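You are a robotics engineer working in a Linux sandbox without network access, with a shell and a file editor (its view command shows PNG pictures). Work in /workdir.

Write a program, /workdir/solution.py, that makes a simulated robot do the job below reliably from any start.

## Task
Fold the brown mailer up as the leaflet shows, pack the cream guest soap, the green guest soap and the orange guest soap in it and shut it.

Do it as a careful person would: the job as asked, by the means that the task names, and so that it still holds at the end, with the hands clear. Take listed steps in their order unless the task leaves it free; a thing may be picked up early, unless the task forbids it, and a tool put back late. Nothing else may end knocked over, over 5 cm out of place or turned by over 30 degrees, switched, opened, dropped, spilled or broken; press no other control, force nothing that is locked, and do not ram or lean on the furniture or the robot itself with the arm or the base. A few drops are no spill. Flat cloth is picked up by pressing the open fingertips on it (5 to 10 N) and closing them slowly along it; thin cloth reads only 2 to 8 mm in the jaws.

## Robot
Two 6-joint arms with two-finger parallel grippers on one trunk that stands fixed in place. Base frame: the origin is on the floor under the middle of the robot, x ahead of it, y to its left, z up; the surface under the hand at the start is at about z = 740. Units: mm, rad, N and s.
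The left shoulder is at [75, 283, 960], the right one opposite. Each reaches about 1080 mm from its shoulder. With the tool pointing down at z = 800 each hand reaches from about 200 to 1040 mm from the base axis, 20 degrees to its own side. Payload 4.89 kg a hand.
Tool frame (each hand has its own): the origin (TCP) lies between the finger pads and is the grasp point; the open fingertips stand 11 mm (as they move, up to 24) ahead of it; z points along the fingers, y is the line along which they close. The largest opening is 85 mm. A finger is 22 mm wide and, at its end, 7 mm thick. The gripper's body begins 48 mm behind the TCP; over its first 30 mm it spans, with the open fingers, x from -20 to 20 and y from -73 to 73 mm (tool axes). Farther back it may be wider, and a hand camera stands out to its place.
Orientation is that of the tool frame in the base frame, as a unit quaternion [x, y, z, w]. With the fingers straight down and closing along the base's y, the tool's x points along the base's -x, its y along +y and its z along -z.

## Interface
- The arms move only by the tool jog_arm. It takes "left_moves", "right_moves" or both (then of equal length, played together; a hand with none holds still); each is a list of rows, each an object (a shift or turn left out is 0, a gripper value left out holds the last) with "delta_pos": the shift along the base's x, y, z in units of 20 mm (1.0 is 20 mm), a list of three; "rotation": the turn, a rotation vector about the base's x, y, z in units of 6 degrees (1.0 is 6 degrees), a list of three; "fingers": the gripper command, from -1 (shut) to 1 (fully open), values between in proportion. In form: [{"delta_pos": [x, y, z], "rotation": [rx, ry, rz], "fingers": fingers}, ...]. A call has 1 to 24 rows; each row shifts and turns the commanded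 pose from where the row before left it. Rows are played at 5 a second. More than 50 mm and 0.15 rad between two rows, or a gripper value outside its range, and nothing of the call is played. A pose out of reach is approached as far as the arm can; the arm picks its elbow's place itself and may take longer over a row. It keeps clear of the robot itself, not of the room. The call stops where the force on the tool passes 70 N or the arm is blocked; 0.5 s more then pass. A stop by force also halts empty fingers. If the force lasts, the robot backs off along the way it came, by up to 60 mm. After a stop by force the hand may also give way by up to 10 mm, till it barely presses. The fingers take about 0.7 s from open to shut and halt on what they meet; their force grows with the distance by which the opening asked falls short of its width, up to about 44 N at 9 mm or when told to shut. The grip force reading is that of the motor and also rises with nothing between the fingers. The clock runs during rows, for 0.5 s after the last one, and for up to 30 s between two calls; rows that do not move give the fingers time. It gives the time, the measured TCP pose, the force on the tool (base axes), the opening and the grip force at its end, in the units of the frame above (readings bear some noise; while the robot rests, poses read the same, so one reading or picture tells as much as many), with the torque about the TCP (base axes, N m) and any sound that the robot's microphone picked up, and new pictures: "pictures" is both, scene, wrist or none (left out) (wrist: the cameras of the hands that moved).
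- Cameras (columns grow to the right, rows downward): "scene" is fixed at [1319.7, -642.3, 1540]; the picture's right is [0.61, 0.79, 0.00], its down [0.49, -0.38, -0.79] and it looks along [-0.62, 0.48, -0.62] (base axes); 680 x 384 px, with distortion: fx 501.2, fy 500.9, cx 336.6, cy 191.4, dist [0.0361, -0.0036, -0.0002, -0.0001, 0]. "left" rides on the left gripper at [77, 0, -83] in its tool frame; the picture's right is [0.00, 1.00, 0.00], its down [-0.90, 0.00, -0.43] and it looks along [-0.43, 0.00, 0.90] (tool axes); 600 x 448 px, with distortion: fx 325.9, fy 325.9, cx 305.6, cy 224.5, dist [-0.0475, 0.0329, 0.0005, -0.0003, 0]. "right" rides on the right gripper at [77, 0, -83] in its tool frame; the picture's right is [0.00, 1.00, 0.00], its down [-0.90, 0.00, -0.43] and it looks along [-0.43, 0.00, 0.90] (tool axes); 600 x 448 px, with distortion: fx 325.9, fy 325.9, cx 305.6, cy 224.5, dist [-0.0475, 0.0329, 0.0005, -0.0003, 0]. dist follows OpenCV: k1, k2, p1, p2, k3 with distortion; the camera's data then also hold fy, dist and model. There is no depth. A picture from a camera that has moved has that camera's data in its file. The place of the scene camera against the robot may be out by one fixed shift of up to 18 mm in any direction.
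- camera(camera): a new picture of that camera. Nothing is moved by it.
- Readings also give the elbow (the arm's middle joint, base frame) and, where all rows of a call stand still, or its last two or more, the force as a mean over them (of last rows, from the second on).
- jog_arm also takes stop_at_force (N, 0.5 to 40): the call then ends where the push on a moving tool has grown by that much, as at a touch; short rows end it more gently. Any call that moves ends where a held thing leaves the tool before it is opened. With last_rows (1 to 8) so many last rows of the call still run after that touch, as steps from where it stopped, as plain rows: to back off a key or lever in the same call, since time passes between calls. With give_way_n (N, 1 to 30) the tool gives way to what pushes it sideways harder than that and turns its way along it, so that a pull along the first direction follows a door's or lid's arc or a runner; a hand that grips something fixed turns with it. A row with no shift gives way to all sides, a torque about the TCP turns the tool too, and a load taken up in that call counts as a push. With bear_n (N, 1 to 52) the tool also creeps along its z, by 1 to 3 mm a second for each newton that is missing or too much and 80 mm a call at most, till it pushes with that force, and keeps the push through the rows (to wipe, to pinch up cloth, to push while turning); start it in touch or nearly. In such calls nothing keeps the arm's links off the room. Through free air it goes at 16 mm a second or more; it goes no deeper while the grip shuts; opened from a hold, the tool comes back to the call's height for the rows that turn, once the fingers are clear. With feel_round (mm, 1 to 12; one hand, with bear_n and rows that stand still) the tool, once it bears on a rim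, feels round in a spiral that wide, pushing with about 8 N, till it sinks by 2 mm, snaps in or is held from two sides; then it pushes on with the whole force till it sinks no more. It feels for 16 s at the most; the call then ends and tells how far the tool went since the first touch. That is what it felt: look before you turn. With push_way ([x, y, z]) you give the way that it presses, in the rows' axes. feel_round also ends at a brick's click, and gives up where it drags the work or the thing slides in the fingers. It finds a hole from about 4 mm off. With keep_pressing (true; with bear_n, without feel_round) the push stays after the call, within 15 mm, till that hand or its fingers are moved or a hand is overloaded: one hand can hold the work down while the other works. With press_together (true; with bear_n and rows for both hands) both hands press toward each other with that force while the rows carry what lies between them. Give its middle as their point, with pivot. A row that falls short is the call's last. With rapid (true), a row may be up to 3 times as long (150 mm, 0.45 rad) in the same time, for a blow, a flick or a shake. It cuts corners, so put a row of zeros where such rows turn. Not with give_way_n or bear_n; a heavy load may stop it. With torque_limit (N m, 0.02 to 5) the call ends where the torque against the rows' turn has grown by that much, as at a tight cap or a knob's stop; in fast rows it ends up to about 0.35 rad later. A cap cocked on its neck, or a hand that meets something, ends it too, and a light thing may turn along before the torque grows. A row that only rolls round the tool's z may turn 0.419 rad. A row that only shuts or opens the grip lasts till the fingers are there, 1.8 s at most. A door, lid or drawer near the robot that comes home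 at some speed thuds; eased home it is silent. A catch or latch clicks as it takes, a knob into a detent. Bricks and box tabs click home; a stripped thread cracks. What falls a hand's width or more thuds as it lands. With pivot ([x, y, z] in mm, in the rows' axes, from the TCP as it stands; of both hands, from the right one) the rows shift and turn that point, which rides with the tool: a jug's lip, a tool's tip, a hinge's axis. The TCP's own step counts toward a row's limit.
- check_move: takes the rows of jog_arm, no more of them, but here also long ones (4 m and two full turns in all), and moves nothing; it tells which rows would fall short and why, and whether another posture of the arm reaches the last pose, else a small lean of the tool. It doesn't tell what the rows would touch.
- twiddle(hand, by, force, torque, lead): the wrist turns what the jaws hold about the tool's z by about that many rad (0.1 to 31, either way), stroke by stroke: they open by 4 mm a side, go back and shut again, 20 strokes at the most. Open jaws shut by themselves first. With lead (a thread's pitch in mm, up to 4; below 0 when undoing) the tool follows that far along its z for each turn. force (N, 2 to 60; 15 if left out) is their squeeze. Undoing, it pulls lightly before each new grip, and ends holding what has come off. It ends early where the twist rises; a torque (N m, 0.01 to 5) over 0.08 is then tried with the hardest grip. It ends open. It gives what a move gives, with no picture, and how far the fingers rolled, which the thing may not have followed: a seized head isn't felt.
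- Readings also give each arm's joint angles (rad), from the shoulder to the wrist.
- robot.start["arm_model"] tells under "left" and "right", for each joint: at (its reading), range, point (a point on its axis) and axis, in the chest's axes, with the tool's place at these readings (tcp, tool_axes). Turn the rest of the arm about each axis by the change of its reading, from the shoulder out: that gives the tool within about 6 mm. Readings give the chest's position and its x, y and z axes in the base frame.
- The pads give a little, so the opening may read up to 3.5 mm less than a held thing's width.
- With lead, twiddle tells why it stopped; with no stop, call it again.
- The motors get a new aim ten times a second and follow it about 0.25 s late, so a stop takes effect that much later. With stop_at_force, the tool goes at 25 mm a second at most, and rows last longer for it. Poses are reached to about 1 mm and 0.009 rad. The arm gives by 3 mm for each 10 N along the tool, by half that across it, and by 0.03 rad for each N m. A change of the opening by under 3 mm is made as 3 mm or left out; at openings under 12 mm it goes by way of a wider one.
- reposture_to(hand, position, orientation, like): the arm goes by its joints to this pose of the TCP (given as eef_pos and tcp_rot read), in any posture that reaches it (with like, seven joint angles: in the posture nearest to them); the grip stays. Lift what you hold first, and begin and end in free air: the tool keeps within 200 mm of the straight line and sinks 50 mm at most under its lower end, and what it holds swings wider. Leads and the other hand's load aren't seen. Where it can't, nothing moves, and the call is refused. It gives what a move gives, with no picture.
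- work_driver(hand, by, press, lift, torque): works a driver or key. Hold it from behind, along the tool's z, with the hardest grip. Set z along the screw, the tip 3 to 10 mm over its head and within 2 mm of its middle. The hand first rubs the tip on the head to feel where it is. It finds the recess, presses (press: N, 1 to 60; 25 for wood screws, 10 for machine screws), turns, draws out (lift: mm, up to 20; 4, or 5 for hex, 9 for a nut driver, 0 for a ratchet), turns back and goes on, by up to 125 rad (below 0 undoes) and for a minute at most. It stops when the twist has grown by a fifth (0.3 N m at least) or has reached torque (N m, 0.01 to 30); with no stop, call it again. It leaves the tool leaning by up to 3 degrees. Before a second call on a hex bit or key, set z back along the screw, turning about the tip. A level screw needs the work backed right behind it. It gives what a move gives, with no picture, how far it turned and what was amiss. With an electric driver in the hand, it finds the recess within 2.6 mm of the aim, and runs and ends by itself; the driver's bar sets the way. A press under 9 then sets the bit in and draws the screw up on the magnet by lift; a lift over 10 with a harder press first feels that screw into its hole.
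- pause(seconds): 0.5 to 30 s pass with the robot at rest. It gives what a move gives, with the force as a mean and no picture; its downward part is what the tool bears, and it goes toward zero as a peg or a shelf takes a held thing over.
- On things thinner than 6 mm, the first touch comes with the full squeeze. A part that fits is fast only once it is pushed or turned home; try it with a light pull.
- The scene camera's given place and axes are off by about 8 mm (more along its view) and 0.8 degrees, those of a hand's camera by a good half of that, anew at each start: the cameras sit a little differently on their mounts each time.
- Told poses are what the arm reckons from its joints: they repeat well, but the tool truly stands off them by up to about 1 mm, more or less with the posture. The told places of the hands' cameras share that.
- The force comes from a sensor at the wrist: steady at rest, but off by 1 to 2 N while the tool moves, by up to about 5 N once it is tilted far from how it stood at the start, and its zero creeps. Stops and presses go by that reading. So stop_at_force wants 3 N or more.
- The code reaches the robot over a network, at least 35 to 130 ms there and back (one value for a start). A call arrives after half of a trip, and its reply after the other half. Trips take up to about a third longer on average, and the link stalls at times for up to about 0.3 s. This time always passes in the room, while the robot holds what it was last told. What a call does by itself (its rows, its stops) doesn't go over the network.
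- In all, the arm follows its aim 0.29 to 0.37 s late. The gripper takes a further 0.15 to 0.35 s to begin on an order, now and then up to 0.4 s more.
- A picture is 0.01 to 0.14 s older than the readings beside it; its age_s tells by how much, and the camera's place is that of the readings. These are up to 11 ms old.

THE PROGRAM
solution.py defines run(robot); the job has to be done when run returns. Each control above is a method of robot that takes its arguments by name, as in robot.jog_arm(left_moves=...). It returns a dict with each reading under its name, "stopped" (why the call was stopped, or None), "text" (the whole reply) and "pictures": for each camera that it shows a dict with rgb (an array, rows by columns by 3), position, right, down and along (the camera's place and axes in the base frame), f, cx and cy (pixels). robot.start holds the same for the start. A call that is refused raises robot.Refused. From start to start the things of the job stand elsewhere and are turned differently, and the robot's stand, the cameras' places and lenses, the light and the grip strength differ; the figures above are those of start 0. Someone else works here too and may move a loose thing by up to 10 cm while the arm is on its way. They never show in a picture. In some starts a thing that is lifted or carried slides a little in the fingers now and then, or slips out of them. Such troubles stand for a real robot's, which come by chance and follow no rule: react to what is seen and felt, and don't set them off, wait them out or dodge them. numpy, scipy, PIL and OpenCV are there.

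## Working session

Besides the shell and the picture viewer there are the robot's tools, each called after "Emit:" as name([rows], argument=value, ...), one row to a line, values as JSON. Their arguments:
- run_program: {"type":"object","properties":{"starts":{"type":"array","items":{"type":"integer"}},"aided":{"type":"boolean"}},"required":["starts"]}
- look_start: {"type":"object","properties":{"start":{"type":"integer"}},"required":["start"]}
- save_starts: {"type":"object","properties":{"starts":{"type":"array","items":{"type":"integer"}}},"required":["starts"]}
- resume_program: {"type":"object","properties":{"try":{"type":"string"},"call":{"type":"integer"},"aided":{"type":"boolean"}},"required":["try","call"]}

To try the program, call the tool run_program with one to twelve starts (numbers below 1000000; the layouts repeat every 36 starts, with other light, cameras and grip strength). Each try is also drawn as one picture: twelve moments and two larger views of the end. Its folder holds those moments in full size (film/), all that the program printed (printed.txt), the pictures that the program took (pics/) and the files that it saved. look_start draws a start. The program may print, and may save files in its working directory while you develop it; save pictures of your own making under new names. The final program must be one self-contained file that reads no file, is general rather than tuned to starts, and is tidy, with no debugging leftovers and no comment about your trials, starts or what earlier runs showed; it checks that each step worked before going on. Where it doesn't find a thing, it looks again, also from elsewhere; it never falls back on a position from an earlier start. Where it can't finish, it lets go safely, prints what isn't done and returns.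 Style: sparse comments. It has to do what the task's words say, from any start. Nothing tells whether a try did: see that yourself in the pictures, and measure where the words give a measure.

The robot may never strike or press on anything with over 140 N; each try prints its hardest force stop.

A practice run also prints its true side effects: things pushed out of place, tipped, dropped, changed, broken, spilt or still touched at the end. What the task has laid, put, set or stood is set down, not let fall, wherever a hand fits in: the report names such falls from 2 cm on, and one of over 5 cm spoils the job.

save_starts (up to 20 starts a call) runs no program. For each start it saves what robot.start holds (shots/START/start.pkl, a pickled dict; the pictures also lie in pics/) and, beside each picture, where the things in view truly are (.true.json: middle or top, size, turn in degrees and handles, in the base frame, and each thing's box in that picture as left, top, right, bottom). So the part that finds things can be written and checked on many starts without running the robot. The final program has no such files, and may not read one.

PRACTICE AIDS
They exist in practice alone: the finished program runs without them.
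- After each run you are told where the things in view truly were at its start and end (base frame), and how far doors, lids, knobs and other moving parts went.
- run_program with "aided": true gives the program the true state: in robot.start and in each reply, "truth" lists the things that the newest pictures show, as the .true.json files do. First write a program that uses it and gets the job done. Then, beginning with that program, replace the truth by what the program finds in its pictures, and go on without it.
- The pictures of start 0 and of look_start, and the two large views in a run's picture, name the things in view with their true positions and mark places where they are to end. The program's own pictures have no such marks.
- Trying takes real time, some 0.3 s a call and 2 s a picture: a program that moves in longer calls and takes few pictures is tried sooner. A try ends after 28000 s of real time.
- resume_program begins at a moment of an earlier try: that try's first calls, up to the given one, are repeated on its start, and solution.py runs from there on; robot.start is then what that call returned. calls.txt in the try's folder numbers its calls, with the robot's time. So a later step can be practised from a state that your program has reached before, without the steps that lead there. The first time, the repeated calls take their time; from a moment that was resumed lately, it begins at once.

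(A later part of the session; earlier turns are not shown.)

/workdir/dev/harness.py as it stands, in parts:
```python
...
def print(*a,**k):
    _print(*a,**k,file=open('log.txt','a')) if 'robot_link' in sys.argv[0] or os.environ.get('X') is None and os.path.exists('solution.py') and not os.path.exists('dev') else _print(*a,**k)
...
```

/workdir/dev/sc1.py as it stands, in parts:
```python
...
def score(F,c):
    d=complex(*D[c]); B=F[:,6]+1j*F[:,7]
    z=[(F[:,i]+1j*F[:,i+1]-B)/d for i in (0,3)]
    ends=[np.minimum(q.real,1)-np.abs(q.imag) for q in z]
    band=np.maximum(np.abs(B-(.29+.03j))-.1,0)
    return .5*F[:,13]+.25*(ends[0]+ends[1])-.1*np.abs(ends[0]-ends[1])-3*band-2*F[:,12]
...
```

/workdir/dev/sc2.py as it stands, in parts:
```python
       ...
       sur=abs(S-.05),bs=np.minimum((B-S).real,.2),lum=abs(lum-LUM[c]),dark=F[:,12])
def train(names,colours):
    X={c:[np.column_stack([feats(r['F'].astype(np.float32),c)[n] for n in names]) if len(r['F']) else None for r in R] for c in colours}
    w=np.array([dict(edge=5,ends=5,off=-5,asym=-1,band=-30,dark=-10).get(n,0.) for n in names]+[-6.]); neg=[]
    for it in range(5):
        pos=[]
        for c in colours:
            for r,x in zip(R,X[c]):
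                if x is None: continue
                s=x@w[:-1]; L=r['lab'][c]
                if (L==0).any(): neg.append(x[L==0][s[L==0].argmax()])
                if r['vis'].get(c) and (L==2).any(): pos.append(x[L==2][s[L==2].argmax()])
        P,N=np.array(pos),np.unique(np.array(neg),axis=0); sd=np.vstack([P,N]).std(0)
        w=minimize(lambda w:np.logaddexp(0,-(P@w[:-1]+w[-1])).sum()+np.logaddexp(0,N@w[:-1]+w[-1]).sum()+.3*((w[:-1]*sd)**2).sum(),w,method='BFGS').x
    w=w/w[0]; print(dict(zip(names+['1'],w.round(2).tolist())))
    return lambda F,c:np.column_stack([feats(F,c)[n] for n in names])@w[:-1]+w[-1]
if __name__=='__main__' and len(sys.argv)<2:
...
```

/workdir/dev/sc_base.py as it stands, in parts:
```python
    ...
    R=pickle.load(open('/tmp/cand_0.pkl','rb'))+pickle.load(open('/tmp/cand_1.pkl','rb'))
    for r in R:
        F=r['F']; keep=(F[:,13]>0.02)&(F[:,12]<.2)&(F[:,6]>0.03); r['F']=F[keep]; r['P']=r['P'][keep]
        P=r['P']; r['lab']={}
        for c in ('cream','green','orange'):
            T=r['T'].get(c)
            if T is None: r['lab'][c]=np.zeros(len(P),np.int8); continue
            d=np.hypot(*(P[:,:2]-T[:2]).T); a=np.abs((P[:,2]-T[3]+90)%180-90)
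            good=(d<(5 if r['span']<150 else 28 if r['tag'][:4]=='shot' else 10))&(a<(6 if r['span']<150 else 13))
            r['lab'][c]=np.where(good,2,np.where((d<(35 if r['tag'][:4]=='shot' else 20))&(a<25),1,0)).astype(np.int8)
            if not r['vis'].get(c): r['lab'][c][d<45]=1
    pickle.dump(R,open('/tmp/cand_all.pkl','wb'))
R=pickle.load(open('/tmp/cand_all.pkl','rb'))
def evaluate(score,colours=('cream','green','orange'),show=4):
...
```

View /tmp/m.png

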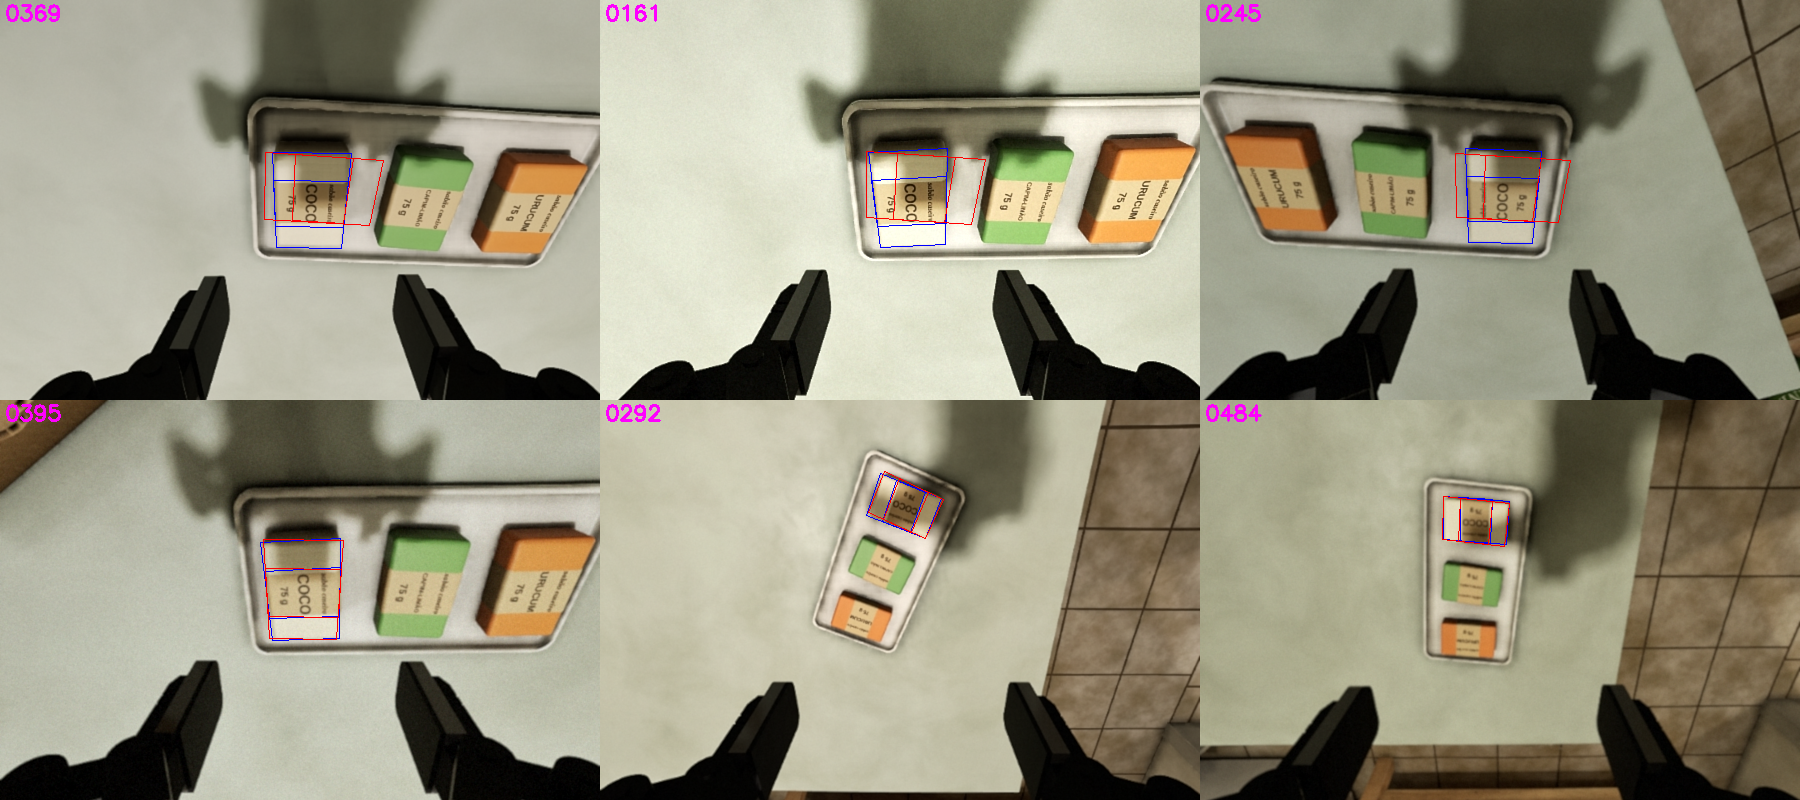

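```bash
cd /workdir; cat > dev/sc3.py <<'EOF'
sys.argv.append('x'); exec(open('dev/sc2.py').read())
SO={'cream': (0.08, -0.02), 'green': (0.13, 0.29), 'orange': (0.75, -0.05)}
W=np.array([.164,.164,.31,.362])
def explained(F,c,ends=None,band=.31+.01j,tray=-.04j,lo=.3,hi=1.25):
    e=complex(*SO[c]) if ends is None else ends
    p=np.array([e,e,band,tray]); p=p-W@p; energy=W@abs(p)**2
    T=np.column_stack([F[:,i]+1j*F[:,i+1] for i in (0,3,6,9)]); spread=F[:,11]-abs(T@W)**2
    match=(T@(W*p.conj())).real; g=np.clip(match/energy,lo,hi)
    return (2*g*match-g*g*energy)/(spread+.05*energy)
def ev(score,c='cream',show=0):
    t=[];f=[];m=[];err=[]
    for i,r in enumerate(R):
        if not len(r['F']): continue
        s=score(r['F'].astype(np.float32),c); L=r['lab'][c]; T=r['T'].get(c)
        d=np.hypot(*(r['P'][:,:2]-T[:2]).T) if T is not None else np.full(len(s),999.)
        el=(d>40)&(L==0); fe=s[el].max() if el.any() else -9; f.append((fe,i,np.flatnonzero(el)[s[el].argmax()] if el.any() else 0))
        if r['vis'].get(c) and (L==2).any():
            on=(d<=40)&(L==0); t.append((s[L==2].max(),fe,s[on].max() if on.any() else -9,i))
            if r['span']<150:
                k=np.flatnonzero(L>0)[s[L>0].argmax()]; dd=r['P'][k,:2]-T[:2]; a=np.radians(T[3]); err.append((abs(dd@[np.cos(a),np.sin(a)]),abs(dd@[-np.sin(a),np.cos(a)]),abs((r['P'][k,2]-T[3]+90)%180-90)))
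    t=np.array(t); f=np.array(f)
    print('true',np.percentile(t[:,0],[0,1,5,50]),'else',np.percentile(f[:,0],[50,95,99,100]),'m_else',np.sort(t[:,0]-t[:,1])[:3],'m_turn',np.sort(t[:,0]-t[:,2])[:7],'err',np.percentile(err,95,axis=0),np.max(err,axis=0))
    for x in f[np.argsort(-f[:,0])[:show]]: r=R[int(x[1])]; print('  F',f'{x[0]:.2f}',r['f'][-8:-4],r['aug'],r['span'],r['F'][int(x[2])].astype(float),r['P'][int(x[2])])
    if show: print('  turn',[(R[int(x[3])]['f'][-8:-4],R[int(x[3])]['aug'],R[int(x[3])]['span']) for x in t[np.argsort(t[:,0]-t[:,2])[:7]]])
f0=feats
def feats(F,c):
    d=f0(F,c); d['old']=explained(F,c); d['over']=explained(F,c,-.08-.04j,.25+.02j,.0-.02j); d['best']=np.maximum(d['old'],d['over'])
    d['mid']=explained(F,c,.02-.03j,.28+.01j,.0-.03j); d['bright']=np.minimum(np.log((np.minimum(F[:,2],F[:,5])+.1)/(F[:,8]+.1)),.2); d['hi']=np.minimum(np.log((np.maximum(F[:,2],F[:,5])+.1)/(F[:,8]+.1)),.2)
    d['green']=np.maximum(F[:,[1,4,7,10]].max(1)-.03,0); d['red']=np.maximum(F[:,[0,3,6]].max(1)-.3,0)
    return d
if len(sys.argv)<3:
    print('old'); ev(lambda F,c:.6*explained(F,c)+.4*F[:,13]-1.2*F[:,12],show=3)
    for names in (['edge','best','dark'],['edge','mid','dark'],['edge','ends','res','dark'],['edge','old','ends','res','dark'],['edge','old','ends','res','lum','dark'],['edge','old','ends','res','hi','green','red','dark'],['edge','old','over','ends','off','asym','band','res','sur','bs','lum','dark','hi','bright','green','red']):
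        ev(train(names,['cream']),show=2)
EOF
time dev/py dev/sc3.py
```

```text
dev/py: line 2: 14225 Killed                     python3 -c "import sys; sys.path.insert(0,'dev'); sys.argv=sys.argv[1:]; __name__='__main__'; exec(open('$f').read())" "$@"

real	2m53.246s
user	2m58.279s
sys	0m37.991s
```

```bash
cd /workdir; python3 - <<'EOF'
s=open('dev/sc3.py').read()
s=s.replace("f0=feats\n","""for r in R:
    F=r['F'].astype(np.float32); k=np.zeros(len(F),bool)
    if len(F):
        d=feats(F,'cream')
        for sc in (.6*explained(F,'cream')+.4*F[:,13], d['edge']+.66*d['ends']-.4*d['off']-4*d['res']-2*d['dark'],d['edge']+.6*d['ends']-2*d['band']):
            for m in (r['lab']['cream']==0,r['lab']['cream']>0):
                i=np.flatnonzero(m); k[i[np.argsort(-sc[i])[:120]]]=True
            T=r['T'].get('cream')
            if T is not None: i=np.flatnonzero(np.hypot(*(r['P'][:,:2]-T[:2]).T)>40); k[i[np.argsort(-sc[i])[:120]]]=True
    r['F']=r['F'][k]; r['P']=r['P'][k]; r['lab']={c:v[k] for c,v in r['lab'].items()}
f0=feats
""")
open('dev/sc3.py','w').write(s)
s=open('dev/sc2.py').read()
s=s.replace("np.column_stack([feats(r['F'].astype(np.float32),c)[n] for n in names])","cols(r['F'].astype(np.float32),c,names)").replace("np.column_stack([feats(F,c)[n] for n in names])","cols(F,c,names)").replace("def train(","def cols(F,c,names):\n    d=feats(F,c); return np.column_stack([d[n] for n in names])\ndef train(")
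open('dev/sc2.py','w').write(s)
EOF
time timeout 500 dev/py dev/sc3.py
```

```text
old
true [0.3  0.35 0.4  0.61] else [0.48 0.55 0.57 0.59] m_else [-0.16 -0.13 -0.12] m_turn [-0.08 -0.06 -0.05 -0.02 -0.01  0.    0.01] err [2.57 1.57 3.  ] [2.9  2.67 7.  ]
  F 0.59 0271 0 130 [ 0.09  0.22  0.74  0.09  0.16  0.38  0.28  0.04  0.84  0.01 -0.02  0.04  0.    0.8 ] [640.6  276.93 -46.  ]
  F 0.59 0457 0 130 [ 0.09  0.2   0.76  0.1   0.16  0.4   0.29  0.04  0.83  0.01 -0.02  0.05  0.    0.77] [659.38 133.42 -30.  ]
  F 0.58 0415 0 130 [ 0.1   0.21  0.71  0.1   0.18  0.47  0.3   0.04  0.82  0.02 -0.01  0.05  0.01  0.79] [778.48 171.47 -66.  ]
  turn [('0161', 1, 130), ('0201', 1, 130), ('0455', 1, 130), ('0395', 1, 130), ('0521', 1, 130), ('0307', 1, 130), ('0245', 1, 130)]
{'edge': 1.0, 'best': 4.01, 'dark': -13.32, '1': -2.69}
true [-0.88 -0.67 -0.31  0.49] else [-0.53 -0.18 -0.05  0.32] m_else [-0.09 -0.03  0.02] m_turn [-0.34 -0.33 -0.24 -0.04 -0.01  0.02  0.04] err [2.88 1.71 3.15] [4.88 2.67 7.  ]
  F 0.32 0099 0 240 [ 0.22  0.03  0.89  0.05 -0.02  0.8   0.45  0.01  0.62  0.08 -0.    0.08 -0.    0.4 ] [722. 284. -60.]
  F 0.25 0104 0 240 [ 0.32  0.02  0.89  0.17 -0.03  0.25  0.56 -0.03  0.61  0.13 -0.01  0.14  0.    0.53] [881. 108.  -6.]
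  turn [('0161', 1, 130), ('0201', 1, 130), ('0455', 1, 130), ('0521', 1, 130), ('0395', 1, 130), ('0307', 1, 130), ('0509', 1, 130)]
{'edge': 1.0, 'mid': 2.27, 'dark': -20.6, '1': -1.68}
true [-0.52 -0.37 -0.24  0.35] else [-0.3  -0.1  -0.03  0.22] m_else [-0.35 -0.23 -0.19] m_turn [-0.22 -0.18 -0.08 -0.01  0.02  0.03  0.05] err [2.57 1.59 4.  ] [3.37 2.67 7.  ]
  F 0.22 0099 0 240 [ 0.22  0.03  0.89  0.05 -0.02  0.8   0.45  0.01  0.62  0.08 -0.    0.08 -0.    0.4 ] [722. 284. -60.]
  F 0.16 0104 0 240 [ 0.32  0.02  0.89  0.17 -0.03  0.25  0.56 -0.03  0.61  0.13 -0.01  0.14  0.    0.53] [881. 108.  -6.]
  turn [('0161', 1, 130), ('0201', 1, 130), ('0455', 1, 130), ('0395', 1, 130), ('0521', 1, 130), ('0245', 1, 130), ('0484', 1, 240)]
{'edge': 1.0, 'ends': 12.43, 'res': -92.9, 'dark': -137.87, '1': -4.98}
true [-3.97 -3.   -1.35  1.84] else [-2.96 -0.6   0.14  1.64] m_else [-3.04 -2.06 -1.93] m_turn [-1.5  -0.58 -0.02  0.01  0.29  0.32  0.65] err [2.34 1.91 5.  ] [3.37 2.67 7.  ]
  F 1.64 0466 0 240 [ 0.09  0.23  0.73  0.08  0.21  0.73  0.3   0.03  0.86  0.03 -0.02  0.05 -0.    0.68] [761.51 290.65  42.  ]
  F 1.47 0468 0 240 [ 0.09  0.23  0.73  0.08  0.21  0.73  0.3   0.03  0.86  0.03 -0.02  0.05  0.    0.68] [761.51 290.65  42.  ]
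  turn [('0292', 0, 240), ('0369', 0, 130), ('0382', 1, 240), ('0382', 0, 240), ('0395', 0, 130), ('0375', 0, 130), ('0484', 1, 240)]
{'edge': 1.0, 'old': 2.32, 'ends': 11.18, 'res': -78.01, 'dark': -117.29, '1': -5.99}
true [-3.49 -2.7  -1.26  1.91] else [-2.83 -0.57  0.04  1.47] m_else [-2.35 -1.62 -1.56] m_turn [-0.95 -0.36  0.29  0.34  0.35  0.48  0.5 ] err [2.47 1.91 4.15] [3.37 2.67 7.  ]
  F 1.47 0466 0 240 [ 0.09  0.23  0.73  0.08  0.21  0.73  0.3   0.03  0.86  0.03 -0.02  0.05 -0.    0.68] [761.51 290.65  42.  ]
  F 1.32 0468 0 240 [ 0.09  0.23  0.73  0.08  0.21  0.73  0.3   0.03  0.86  0.03 -0.02  0.05  0.    0.68] [761.51 290.65  42.  ]
  turn [('0292', 0, 240), ('0369', 0, 130), ('0382', 1, 240), ('0382', 0, 240), ('0201', 1, 130), ('0484', 1, 240), ('0395', 0, 130)]
{'edge': 1.0, 'old': 0.25, 'ends': 0.78, 'res': -5.8, 'lum': -1.29, 'dark': -2.11, '1': -0.74}
true [-0.28 -0.18 -0.02  0.35] else [-0.34 -0.16 -0.08 -0.01] m_else [-0.21 -0.05 -0.02] m_turn [-0.13 -0.05 -0.03  0.01  0.01  0.02  0.02] err [2.31 1.6  5.  ] [2.88 2.67 7.  ]
  F -0.01 0117 1 240 [ 0.21  0.02  0.89  0.02 -0.02  0.91  0.34  0.01  0.71  0.09 -0.    0.05 -0.    0.35] [643. 230. -24.]
  F -0.03 0099 0 240 [ 0.22  0.03  0.89  0.05 -0.02  0.8   0.45  0.01  0.62  0.08 -0.    0.08 -0.    0.4 ] [722. 284. -60.]
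  turn [('0395', 1, 130), ('0245', 1, 130), ('0395', 0, 130), ('0201', 1, 130), ('0503', 0, 130), ('0161', 1, 130), ('0466', 0, 240)]
{'edge': 1.0, 'old': 0.33, 'ends': 0.74, 'res': -3.23, 'hi': 0.08, 'green': -2.53, 'red': -2.06, 'dark': -6.66, '1': -1.02}
true [-0.15 -0.06  0.01  0.29] else [-0.41 -0.25 -0.19 -0.08] m_else [0.15 0.21 0.23] m_turn [-0.06 -0.01  0.01  0.03  0.04  0.05  0.06] err [2.31 1.63 5.  ] [2.88 2.67 7.  ]
  F -0.08 0117 1 240 [ 0.2   0.02  0.89  0.02 -0.02  0.95  0.33  0.01  0.69  0.09  0.    0.05  0.    0.41] [640. 230. -24.]
  F -0.08 0486 0 240 [-0.03 -0.05  1.17 -0.06 -0.06  1.24  0.08 -0.01  0.83  0.01 -0.04  0.01 -0.    0.48] [862.38 286.    -6.  ]
  turn [('0369', 0, 130), ('0161', 1, 130), ('0395', 1, 130), ('0292', 0, 240), ('0395', 0, 130), ('0484', 1, 240), ('0245', 1, 130)]
{'edge': 1.0, 'old': 0.22, 'over': 1.45, 'ends': 0.08, 'off': 0.08, 'asym': 0.07, 'band': -0.4, 'res': -1.73, 'sur': 0.88, 'bs': -0.18, 'lum': -0.21, 'dark': -4.35, 'hi': 0.05, 'bright': -0.12, 'green': -1.62, 'red': -1.79, '1': -1.14}
true [-0.21 -0.07  0.02  0.38] else [-0.44 -0.27 -0.2  -0.03] m_else [0.19 0.25 0.31] m_turn [-0.03 -0.03  0.01  0.04  0.09  0.1   0.1 ] err [2.26 1.61 5.  ] [2.88 2.67 7.  ]
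  F -0.03 0486 0 240 [-0.03 -0.05  1.17 -0.06 -0.07  1.25  0.08 -0.02  0.85 -0.   -0.04  0.01  0.    0.46] [862.38 283.    -6.  ]
  F -0.06 0488 0 240 [-0.05 -0.06  1.23 -0.06 -0.06  1.23  0.08 -0.01  0.83 -0.01 -0.05  0.01 -0.    0.37] [862.38 283.     0.  ]
  turn [('0369', 0, 130), ('0161', 1, 130), ('0395', 1, 130), ('0292', 0, 240), ('0395', 0, 130), ('0306', 0, 240), ('0201', 1, 130)]
real	0m5.747s
user	0m6.788s
sys	0m0.304s
```

```bash
cd /workdir; cat > dev/sc4.py <<'EOF'
sys.argv+=['x','x']; exec(open('dev/sc3.py').read())
BOX={'cream':((-1,-1),(.25,.04)),'green':((-1,.12),(.25,1)),'orange':((.38,-1),(2,.06))}; BB=((.15,-1),(.33,.06))
def out(t,box): return np.abs(t-np.clip(t,*box)).sum(1)
f1=feats
def feats(F,c):
    d=f1(F,c); E=(F[:,0:2]+F[:,3:5])/2; B=F[:,6:8]; S=F[:,9:11]
    d['res1']=np.sqrt(np.maximum(F[:,11]-.328*(E**2).sum(1)-.31*(B**2).sum(1)-.362*(S**2).sum(1),0))
    d['stray']=out(E,BOX[c])+out(B,BB); d['stray2']=out(F[:,0:2],BOX[c])+out(F[:,3:5],BOX[c])+out(B,BB); d['sgreen']=np.maximum(S[:,1]-.02,0)
    con=np.linalg.norm(E-B,axis=1); d['rel']=d['res1']/(con+.1); d['rel2']=d['res']/(con+.1)
    return d
for names in (['edge','ends','res1','stray','dark'],['edge','ends','res','stray2','dark'],['edge','old','ends','res1','stray','dark'],['edge','old','ends','res','stray2','dark'],['edge','over','stray','dark'],['edge','over','stray2','dark'],['edge','over','res','stray2','dark'],['edge','ends','rel2','stray2','dark'],['edge','ends','res','stray2','sur','bs','dark'],['edge','ends','res','stray2','lum','dark']):
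    ev(train(names,['cream']),show=0)
EOF
time timeout 500 dev/py dev/sc4.py
```

```text
{'edge': 1.0, 'ends': 0.63, 'res1': -3.64, 'stray': -3.25, 'dark': -5.77, '1': -0.71}
true [-0.14 -0.05  0.02  0.26] else [-0.36 -0.23 -0.17 -0.08] m_else [0.22 0.24 0.25] m_turn [-0.08 -0.06 -0.04  0.    0.    0.01  0.02] err [2.31 1.7  5.  ] [2.88 2.67 7.  ]
{'edge': 1.0, 'ends': 0.7, 'res': -4.47, 'stray2': -1.66, 'dark': -6.25, '1': -0.74}
true [-0.14 -0.07  0.01  0.26] else [-0.37 -0.24 -0.17 -0.06] m_else [0.19 0.21 0.25] m_turn [-0.08 -0.01  0.01  0.01  0.03  0.05  0.06] err [2.31 1.63 5.  ] [2.88 2.67 7.  ]
{'edge': 1.0, 'old': 0.34, 'ends': 0.63, 'res1': -2.65, 'stray': -3.19, 'dark': -5.89, '1': -0.95}
true [-0.14 -0.05  0.01  0.27] else [-0.41 -0.24 -0.17 -0.05] m_else [0.24 0.24 0.28] m_turn [-0.06 -0.06 -0.04 -0.01 -0.    0.    0.02] err [2.31 1.7  5.  ] [2.88 2.67 7.  ]
{'edge': 1.0, 'old': 0.3, 'ends': 0.68, 'res': -3.45, 'stray2': -1.65, 'dark': -5.68, '1': -0.94}
true [-0.11 -0.07  0.01  0.28] else [-0.42 -0.25 -0.17 -0.04] m_else [0.22 0.25 0.28] m_turn [-0.06 -0.01  0.01  0.04  0.05  0.05  0.06] err [2.31 1.63 5.  ] [2.88 2.67 7.  ]
{'edge': 1.0, 'over': 1.16, 'stray': -1.8, 'dark': -4.08, '1': -0.97}
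true [-0.15 -0.07  0.02  0.31] else [-0.34 -0.2  -0.15 -0.08] m_else [0.16 0.18 0.21] m_turn [-0.09 -0.08 -0.06  0.02  0.02  0.03  0.04] err [2.31 1.63 5.  ] [2.88 2.67 7.  ]
{'edge': 1.0, 'over': 1.07, 'stray2': -0.93, 'dark': -3.91, '1': -0.94}
true [-0.16 -0.07  0.02  0.29] else [-0.3  -0.18 -0.11 -0.01] m_else [0.13 0.16 0.16] m_turn [-0.08 -0.08 -0.06  0.01  0.02  0.02  0.04] err [2.31 1.63 5.  ] [2.88 2.67 7.  ]
{'edge': 1.0, 'over': 1.1, 'res': -1.53, 'stray2': -0.91, 'dark': -5.13, '1': -0.84}
true [-0.14 -0.06  0.02  0.3 ] else [-0.37 -0.23 -0.16 -0.02] m_else [0.22 0.24 0.28] m_turn [-0.08 -0.07 -0.04  0.03  0.04  0.04  0.05] err [2.31 1.6  5.  ] [2.88 2.67 7.  ]
{'edge': 1.0, 'ends': 0.49, 'rel2': -1.78, 'stray2': -1.91, 'dark': -3.53, '1': -0.43}
true [-0.18 -0.07  0.04  0.3 ] else [-0.35 -0.22 -0.14 -0.06] m_else [0.22 0.23 0.25] m_turn [-0.06  0.01  0.03  0.05  0.06  0.09  0.11] err [2.31 1.63 5.  ] [2.88 2.67 7.  ]
{'edge': 1.0, 'ends': 0.68, 'res': -4.61, 'stray2': -1.68, 'sur': 0.7, 'bs': 0.45, 'dark': -6.55, '1': -0.81}
true [-0.12 -0.06  0.01  0.26] else [-0.37 -0.24 -0.17 -0.04] m_else [0.17 0.25 0.25] m_turn [-0.07  0.02  0.02  0.02  0.03  0.06  0.06] err [2.31 1.63 5.  ] [2.88 2.67 7.  ]
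{'edge': 1.0, 'ends': 0.68, 'res': -4.41, 'stray2': -1.43, 'lum': -0.24, 'dark': -3.87, '1': -0.7}
true [-0.16 -0.08  0.02  0.27] else [-0.37 -0.24 -0.17 -0.05] m_else [0.15 0.19 0.19] m_turn [-0.06 -0.02 -0.01  0.    0.03  0.03  0.05] err [2.31 1.63 5.  ] [2.88 2.67 5.  ]
real	0m9.150s
user	0m10.804s
sys	0m0.139s
```

```bash
cd /workdir; cat > dev/sc5.py <<'EOF'
exec(open('dev/sc_base.py').read())
D={'cream':(-0.19,-0.025),'green':(-0.16,0.18),'orange':(0.25,-0.05)}
BOX={'cream':((-1,-1),(.25,.04)),'green':((-1,.12),(.25,1)),'orange':((.38,-1),(2,.06))}
def out(t,box): return np.abs(t-np.clip(t,*box)).sum(1)
def mk(rel,bandbox):
  def score(F,c):
    E=(F[:,0:2]+F[:,3:5])/2; B=F[:,6:8]; S=F[:,9:11]; d=np.array(D[c])
    res=np.sqrt(np.maximum(F[:,11]-.328*(E**2).sum(1)-.31*(B**2).sum(1)-.362*(S**2).sum(1),0))
    if rel: res=res*.19/np.linalg.norm(d)
    col=.4*np.minimum((E-B)@d/(d@d),1)-2.4*res-2.2*(out(E,BOX[c])+out(B,bandbox))-4*F[:,12]
    return .6*col+.4*F[:,13]
  return score
evaluate(mk(0,((.15,-1),(.33,.06))),show=2)
evaluate(mk(1,((.15,-1),(.36,.07))),show=2)
EOF
time timeout 500 dev/py dev/sc5.py
```

```text
cream true [0.22 0.25 0.25 0.26 0.28 0.38] false [0.15 0.24 0.28 0.29 0.3  0.34] inv 3 margin [-0.03 -0.02 -0.02  0.    0.  ] err99 [2.88 2.59 5.06] [2.88 2.67 7.  ]
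  T 0.22 0395 1 130 [-0.04 -0.03  1.02  0.17  0.06  0.72  0.21  0.07  0.85  0.03  0.02  0.02 -0.    0.43] [621.83  70.12 -30.  ]
  T 0.24 0292 0 240 [ 0.18  0.02  0.75  0.15  0.01  0.81  0.26  0.01  0.49  0.04 -0.02  0.03 -0.    0.5 ] [660.28 300.87  66.  ]
  F 0.34 0369 0 130 [ 0.02 -0.02  0.93  0.14  0.    0.87  0.23  0.02  0.64  0.06  0.    0.02 -0.    0.62] [830.02 102.04  62.  ]
  F 0.31 0161 1 130 [ 0.02 -0.02  0.93  0.11  0.02  0.87  0.22  0.03  0.65  0.05  0.    0.02 -0.    0.56] [702.96 261.65  62.  ]
green true [0.2  0.24 0.25 0.27 0.31 0.4 ] false [0.02 0.14 0.16 0.17 0.18 0.24] inv 0 margin [0.14 0.19 0.19 0.2  0.21] err99 [2.51 3.73 3.  ] [2.58 3.81 3.  ]
  T 0.20 0300 1 240 [ 0.2   0.22  0.74  0.19  0.19  0.75  0.25  0.08  0.84  0.02 -0.02  0.06 -0.    0.59] [759.61 292.52  42.  ]
  T 0.23 0326 1 240 [ 0.13  0.17  0.81  0.13  0.17  0.75  0.19  0.06  0.87 -0.02 -0.01  0.03  0.    0.53] [684.03 319.06  -6.  ]
  F 0.24 0073 0 240 [-0.05  0.03  1.11 -0.05  0.04  1.11  0.24  0.02  0.89  0.08 -0.01  0.03  0.    0.64] [703. 343.  48.]
  F 0.20 0014 0 240 [ 0.04 -0.01  1.13  0.04 -0.01  1.13  0.27  0.02  0.88  0.12  0.    0.03  0.    0.81] [626.  67. -30.]
orange true [0.14 0.18 0.2  0.22 0.24 0.32] false [-0.1   0.01  0.04  0.05  0.07  0.09] inv 0 margin [0.14 0.14 0.15 0.17 0.18] err99 [2.43 3.78 3.  ] [3.28 4.53 3.  ]
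  T 0.14 0464 1 240 [ 0.43  0.05  0.8   0.5  -0.04  0.56  0.33  0.03  0.63  0.05 -0.01  0.12 -0.    0.45] [581.94 268.   -84.  ]
  T 0.16 0462 1 240 [ 0.43  0.01  0.79  0.49 -0.06  0.53  0.32  0.01  0.58  0.03 -0.02  0.12 -0.    0.48] [581.94 268.   -84.  ]
  F 0.09 0004 0 240 [ 0.5  -0.01  0.84  0.27  0.12  0.83  0.13 -0.02  0.76  0.3   0.05  0.13 -0.    0.48] [890. 126.  54.]
  F 0.07 0030 0 240 [ 0.73 -0.07  0.68  0.04  0.    0.49  0.16 -0.04  0.5   0.15 -0.02  0.13  0.    0.57] [852. 246. -24.]
cream true [0.24 0.25 0.26 0.26 0.28 0.38] false [0.15 0.24 0.28 0.29 0.3  0.35] inv 3 margin [-0.03 -0.02 -0.02  0.    0.  ] err99 [2.88 2.59 5.06] [2.88 2.67 7.  ]
  T 0.24 0395 1 130 [-0.04 -0.03  1.02  0.17  0.06  0.72  0.21  0.07  0.85  0.03  0.02  0.02 -0.    0.43] [621.83  70.12 -30.  ]
  T 0.24 0292 0 240 [ 0.18  0.02  0.75  0.15  0.01  0.81  0.26  0.01  0.49  0.04 -0.02  0.03 -0.    0.5 ] [660.28 300.87  66.  ]
  F 0.35 0369 0 130 [ 0.02 -0.02  0.93  0.14  0.    0.87  0.23  0.02  0.64  0.06  0.    0.02 -0.    0.62] [830.02 102.04  62.  ]
  F 0.31 0161 1 130 [ 0.02 -0.02  0.93  0.11  0.02  0.87  0.22  0.03  0.65  0.05  0.    0.02 -0.    0.56] [702.96 261.65  62.  ]
green true [0.25 0.28 0.29 0.31 0.34 0.42] false [0.06 0.16 0.17 0.19 0.2  0.27] inv 0 margin [0.14 0.19 0.2  0.2  0.21] err99 [2.51 3.73 3.  ] [2.58 3.81 3.  ]
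  T 0.25 0300 1 240 [ 0.2   0.22  0.74  0.19  0.19  0.75  0.25  0.08  0.84  0.02 -0.02  0.06 -0.    0.59] [759.61 292.52  42.  ]
  T 0.26 0326 1 240 [ 0.13  0.17  0.81  0.13  0.17  0.75  0.19  0.06  0.87 -0.02 -0.01  0.03  0.    0.53] [684.03 319.06  -6.  ]
  F 0.27 0073 0 240 [-0.05  0.03  1.11 -0.05  0.04  1.11  0.24  0.02  0.89  0.08 -0.01  0.03  0.    0.64] [703. 343.  48.]
  F 0.21 0014 0 240 [ 0.04 -0.01  1.13  0.04 -0.01  1.13  0.27  0.02  0.88  0.12  0.    0.03  0.    0.81] [626.  67. -30.]
orange true [0.18 0.24 0.26 0.27 0.29 0.38] false [-0.03  0.09  0.13  0.14  0.16  0.17] inv 0 margin [0.14 0.14 0.16 0.17 0.18] err99 [2.43 3.78 3.  ] [3.28 4.53 3.  ]
  T 0.18 0464 1 240 [ 0.43  0.05  0.8   0.5  -0.04  0.56  0.33  0.03  0.63  0.05 -0.01  0.12 -0.    0.45] [581.94 268.   -84.  ]
  T 0.20 0462 1 240 [ 0.43  0.01  0.79  0.49 -0.06  0.53  0.32  0.01  0.58  0.03 -0.02  0.12 -0.    0.48] [581.94 268.   -84.  ]
  F 0.17 0004 0 240 [ 0.5  -0.01  0.84  0.27  0.12  0.83  0.13 -0.02  0.76  0.3   0.05  0.13 -0.    0.48] [890. 126.  54.]
  F 0.16 0030 0 240 [ 0.73 -0.07  0.68  0.04  0.    0.49  0.16 -0.04  0.5   0.15 -0.02  0.13  0.    0.57] [852. 246. -24.]
real	0m5.800s
user	0m5.780s
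sys	0m0.120s
```

```bash
cd /workdir; python3 - <<'EOF'
s=open('dev/sc5.py').read()
s=s[:s.index('evaluate(mk(0')]
s=s.replace("((-1,.12),(.25,1))","((-1,.16),(.25,1))").replace("-2.2*","-2.5*").replace("(.25,-0.05)","(.2,-0.04)").replace("'orange':(0.25,-0.05)","'orange':(0.2,-0.04)").replace("res*.19/np.linalg.norm(d)","res*{'cream':1,'green':.75,'orange':.6}[c]").replace("((.38,-1),(2,.06))","((.42,-1),(2,.05))")
s+="evaluate(mk(1,((.15,-1),(.35,.07))),show=2)\n"
s+="""
def score(F,c):
    E=(F[:,0:2]+F[:,3:5])/2; B=F[:,6:8]; S=F[:,9:11]; d=np.array({'cream':(-0.19,-0.025),'green':(-0.16,0.18),'orange':(0.28,-0.06)}[c])
    res=np.sqrt(np.maximum(F[:,11]-.328*(E**2).sum(1)-.31*(B**2).sum(1)-.362*(S**2).sum(1),0))/np.linalg.norm(d)
    col=.4*np.minimum(1.*(E-B)@d/(d@d),1)-.45*res-2.5*(out(E,BOX[c])+out(B,((.15,-1),(.35,.07))))-4*F[:,12]
    return .6*col+.4*F[:,13]
evaluate(score,show=0)
"""
open('dev/sc6.py','w').write(s)
EOF
time timeout 500 dev/py dev/sc6.py
```

```text
cream true [0.23 0.25 0.25 0.26 0.28 0.38] false [0.15 0.24 0.28 0.29 0.3  0.34] inv 3 margin [-0.03 -0.02 -0.02  0.    0.  ] err99 [2.88 2.59 5.06] [2.88 2.67 7.  ]
  T 0.23 0395 1 130 [-0.04 -0.03  1.02  0.17  0.06  0.72  0.21  0.07  0.85  0.03  0.02  0.02 -0.    0.43] [621.83  70.12 -30.  ]
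  T 0.24 0292 0 240 [ 0.18  0.02  0.75  0.15  0.01  0.81  0.26  0.01  0.49  0.04 -0.02  0.03 -0.    0.5 ] [660.28 300.87  66.  ]
  F 0.34 0369 0 130 [ 0.02 -0.02  0.93  0.14  0.    0.87  0.23  0.02  0.64  0.06  0.    0.02 -0.    0.62] [830.02 102.04  62.  ]
  F 0.31 0161 1 130 [ 0.02 -0.02  0.93  0.11  0.02  0.87  0.22  0.03  0.65  0.05  0.    0.02 -0.    0.56] [702.96 261.65  62.  ]
green true [0.25 0.28 0.3  0.32 0.34 0.42] false [0.01 0.09 0.11 0.12 0.12 0.19] inv 0 margin [0.22 0.27 0.28 0.29 0.29] err99 [2.44 3.73 3.  ] [2.58 3.81 3.  ]
  T 0.25 0300 1 240 [ 0.2   0.22  0.74  0.19  0.19  0.75  0.25  0.08  0.84  0.02 -0.02  0.06 -0.    0.59] [759.61 292.52  42.  ]
  T 0.26 0326 1 240 [ 0.13  0.17  0.81  0.13  0.17  0.75  0.19  0.06  0.87 -0.02 -0.01  0.03  0.    0.53] [684.03 319.06  -6.  ]
  F 0.19 0073 0 240 [-0.05  0.03  1.11 -0.05  0.04  1.11  0.24  0.02  0.89  0.08 -0.01  0.03  0.    0.64] [703. 343.  48.]
  F 0.14 0028 0 240 [ 0.03  0.    1.14  0.02  0.    1.12  0.27  0.02  0.89  0.09 -0.    0.03  0.    0.73] [751. 133. -78.]
orange true [0.24 0.29 0.31 0.32 0.34 0.41] false [-0.05  0.11  0.16  0.17  0.19  0.21] inv 0 margin [0.1  0.11 0.14 0.15 0.15] err99 [2.3  3.84 3.  ] [3.28 4.72 3.  ]
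  T 0.24 0464 1 240 [ 0.43  0.05  0.8   0.5  -0.04  0.56  0.33  0.03  0.63  0.05 -0.01  0.12 -0.    0.45] [581.94 268.   -84.  ]
  T 0.26 0462 1 240 [ 0.43  0.01  0.79  0.49 -0.06  0.53  0.32  0.01  0.58  0.03 -0.02  0.12 -0.    0.48] [581.94 268.   -84.  ]
  F 0.21 0024 0 240 [ 0.74 -0.07  0.7   0.05  0.    0.55  0.19 -0.04  0.55  0.14 -0.01  0.13  0.    0.55] [778. 374. -24.]
  F 0.20 0030 0 240 [ 0.73 -0.07  0.68  0.04  0.    0.49  0.16 -0.04  0.5   0.15 -0.02  0.13  0.    0.57] [852. 246. -24.]
cream true [0.24 0.25 0.26 0.26 0.29 0.38] false [0.15 0.24 0.28 0.3  0.31 0.35] inv 3 margin [-0.03 -0.02 -0.02  0.    0.  ] err99 [2.88 2.59 5.06] [2.88 2.67 7.  ]
green true [0.25 0.28 0.29 0.31 0.34 0.42] false [0.01 0.08 0.11 0.11 0.12 0.19] inv 0 margin [0.22 0.27 0.28 0.29 0.29] err99 [2.51 3.73 3.  ] [2.58 3.81 3.  ]
orange true [0.18 0.23 0.25 0.26 0.29 0.37] false [-0.1   0.04  0.08  0.11  0.12  0.15] inv 0 margin [0.13 0.18 0.2  0.2  0.21] err99 [2.3  3.84 3.  ] [3.28 4.72 3.  ]
real	0m6.164s
user	0m6.105s
sys	0m0.144s
```

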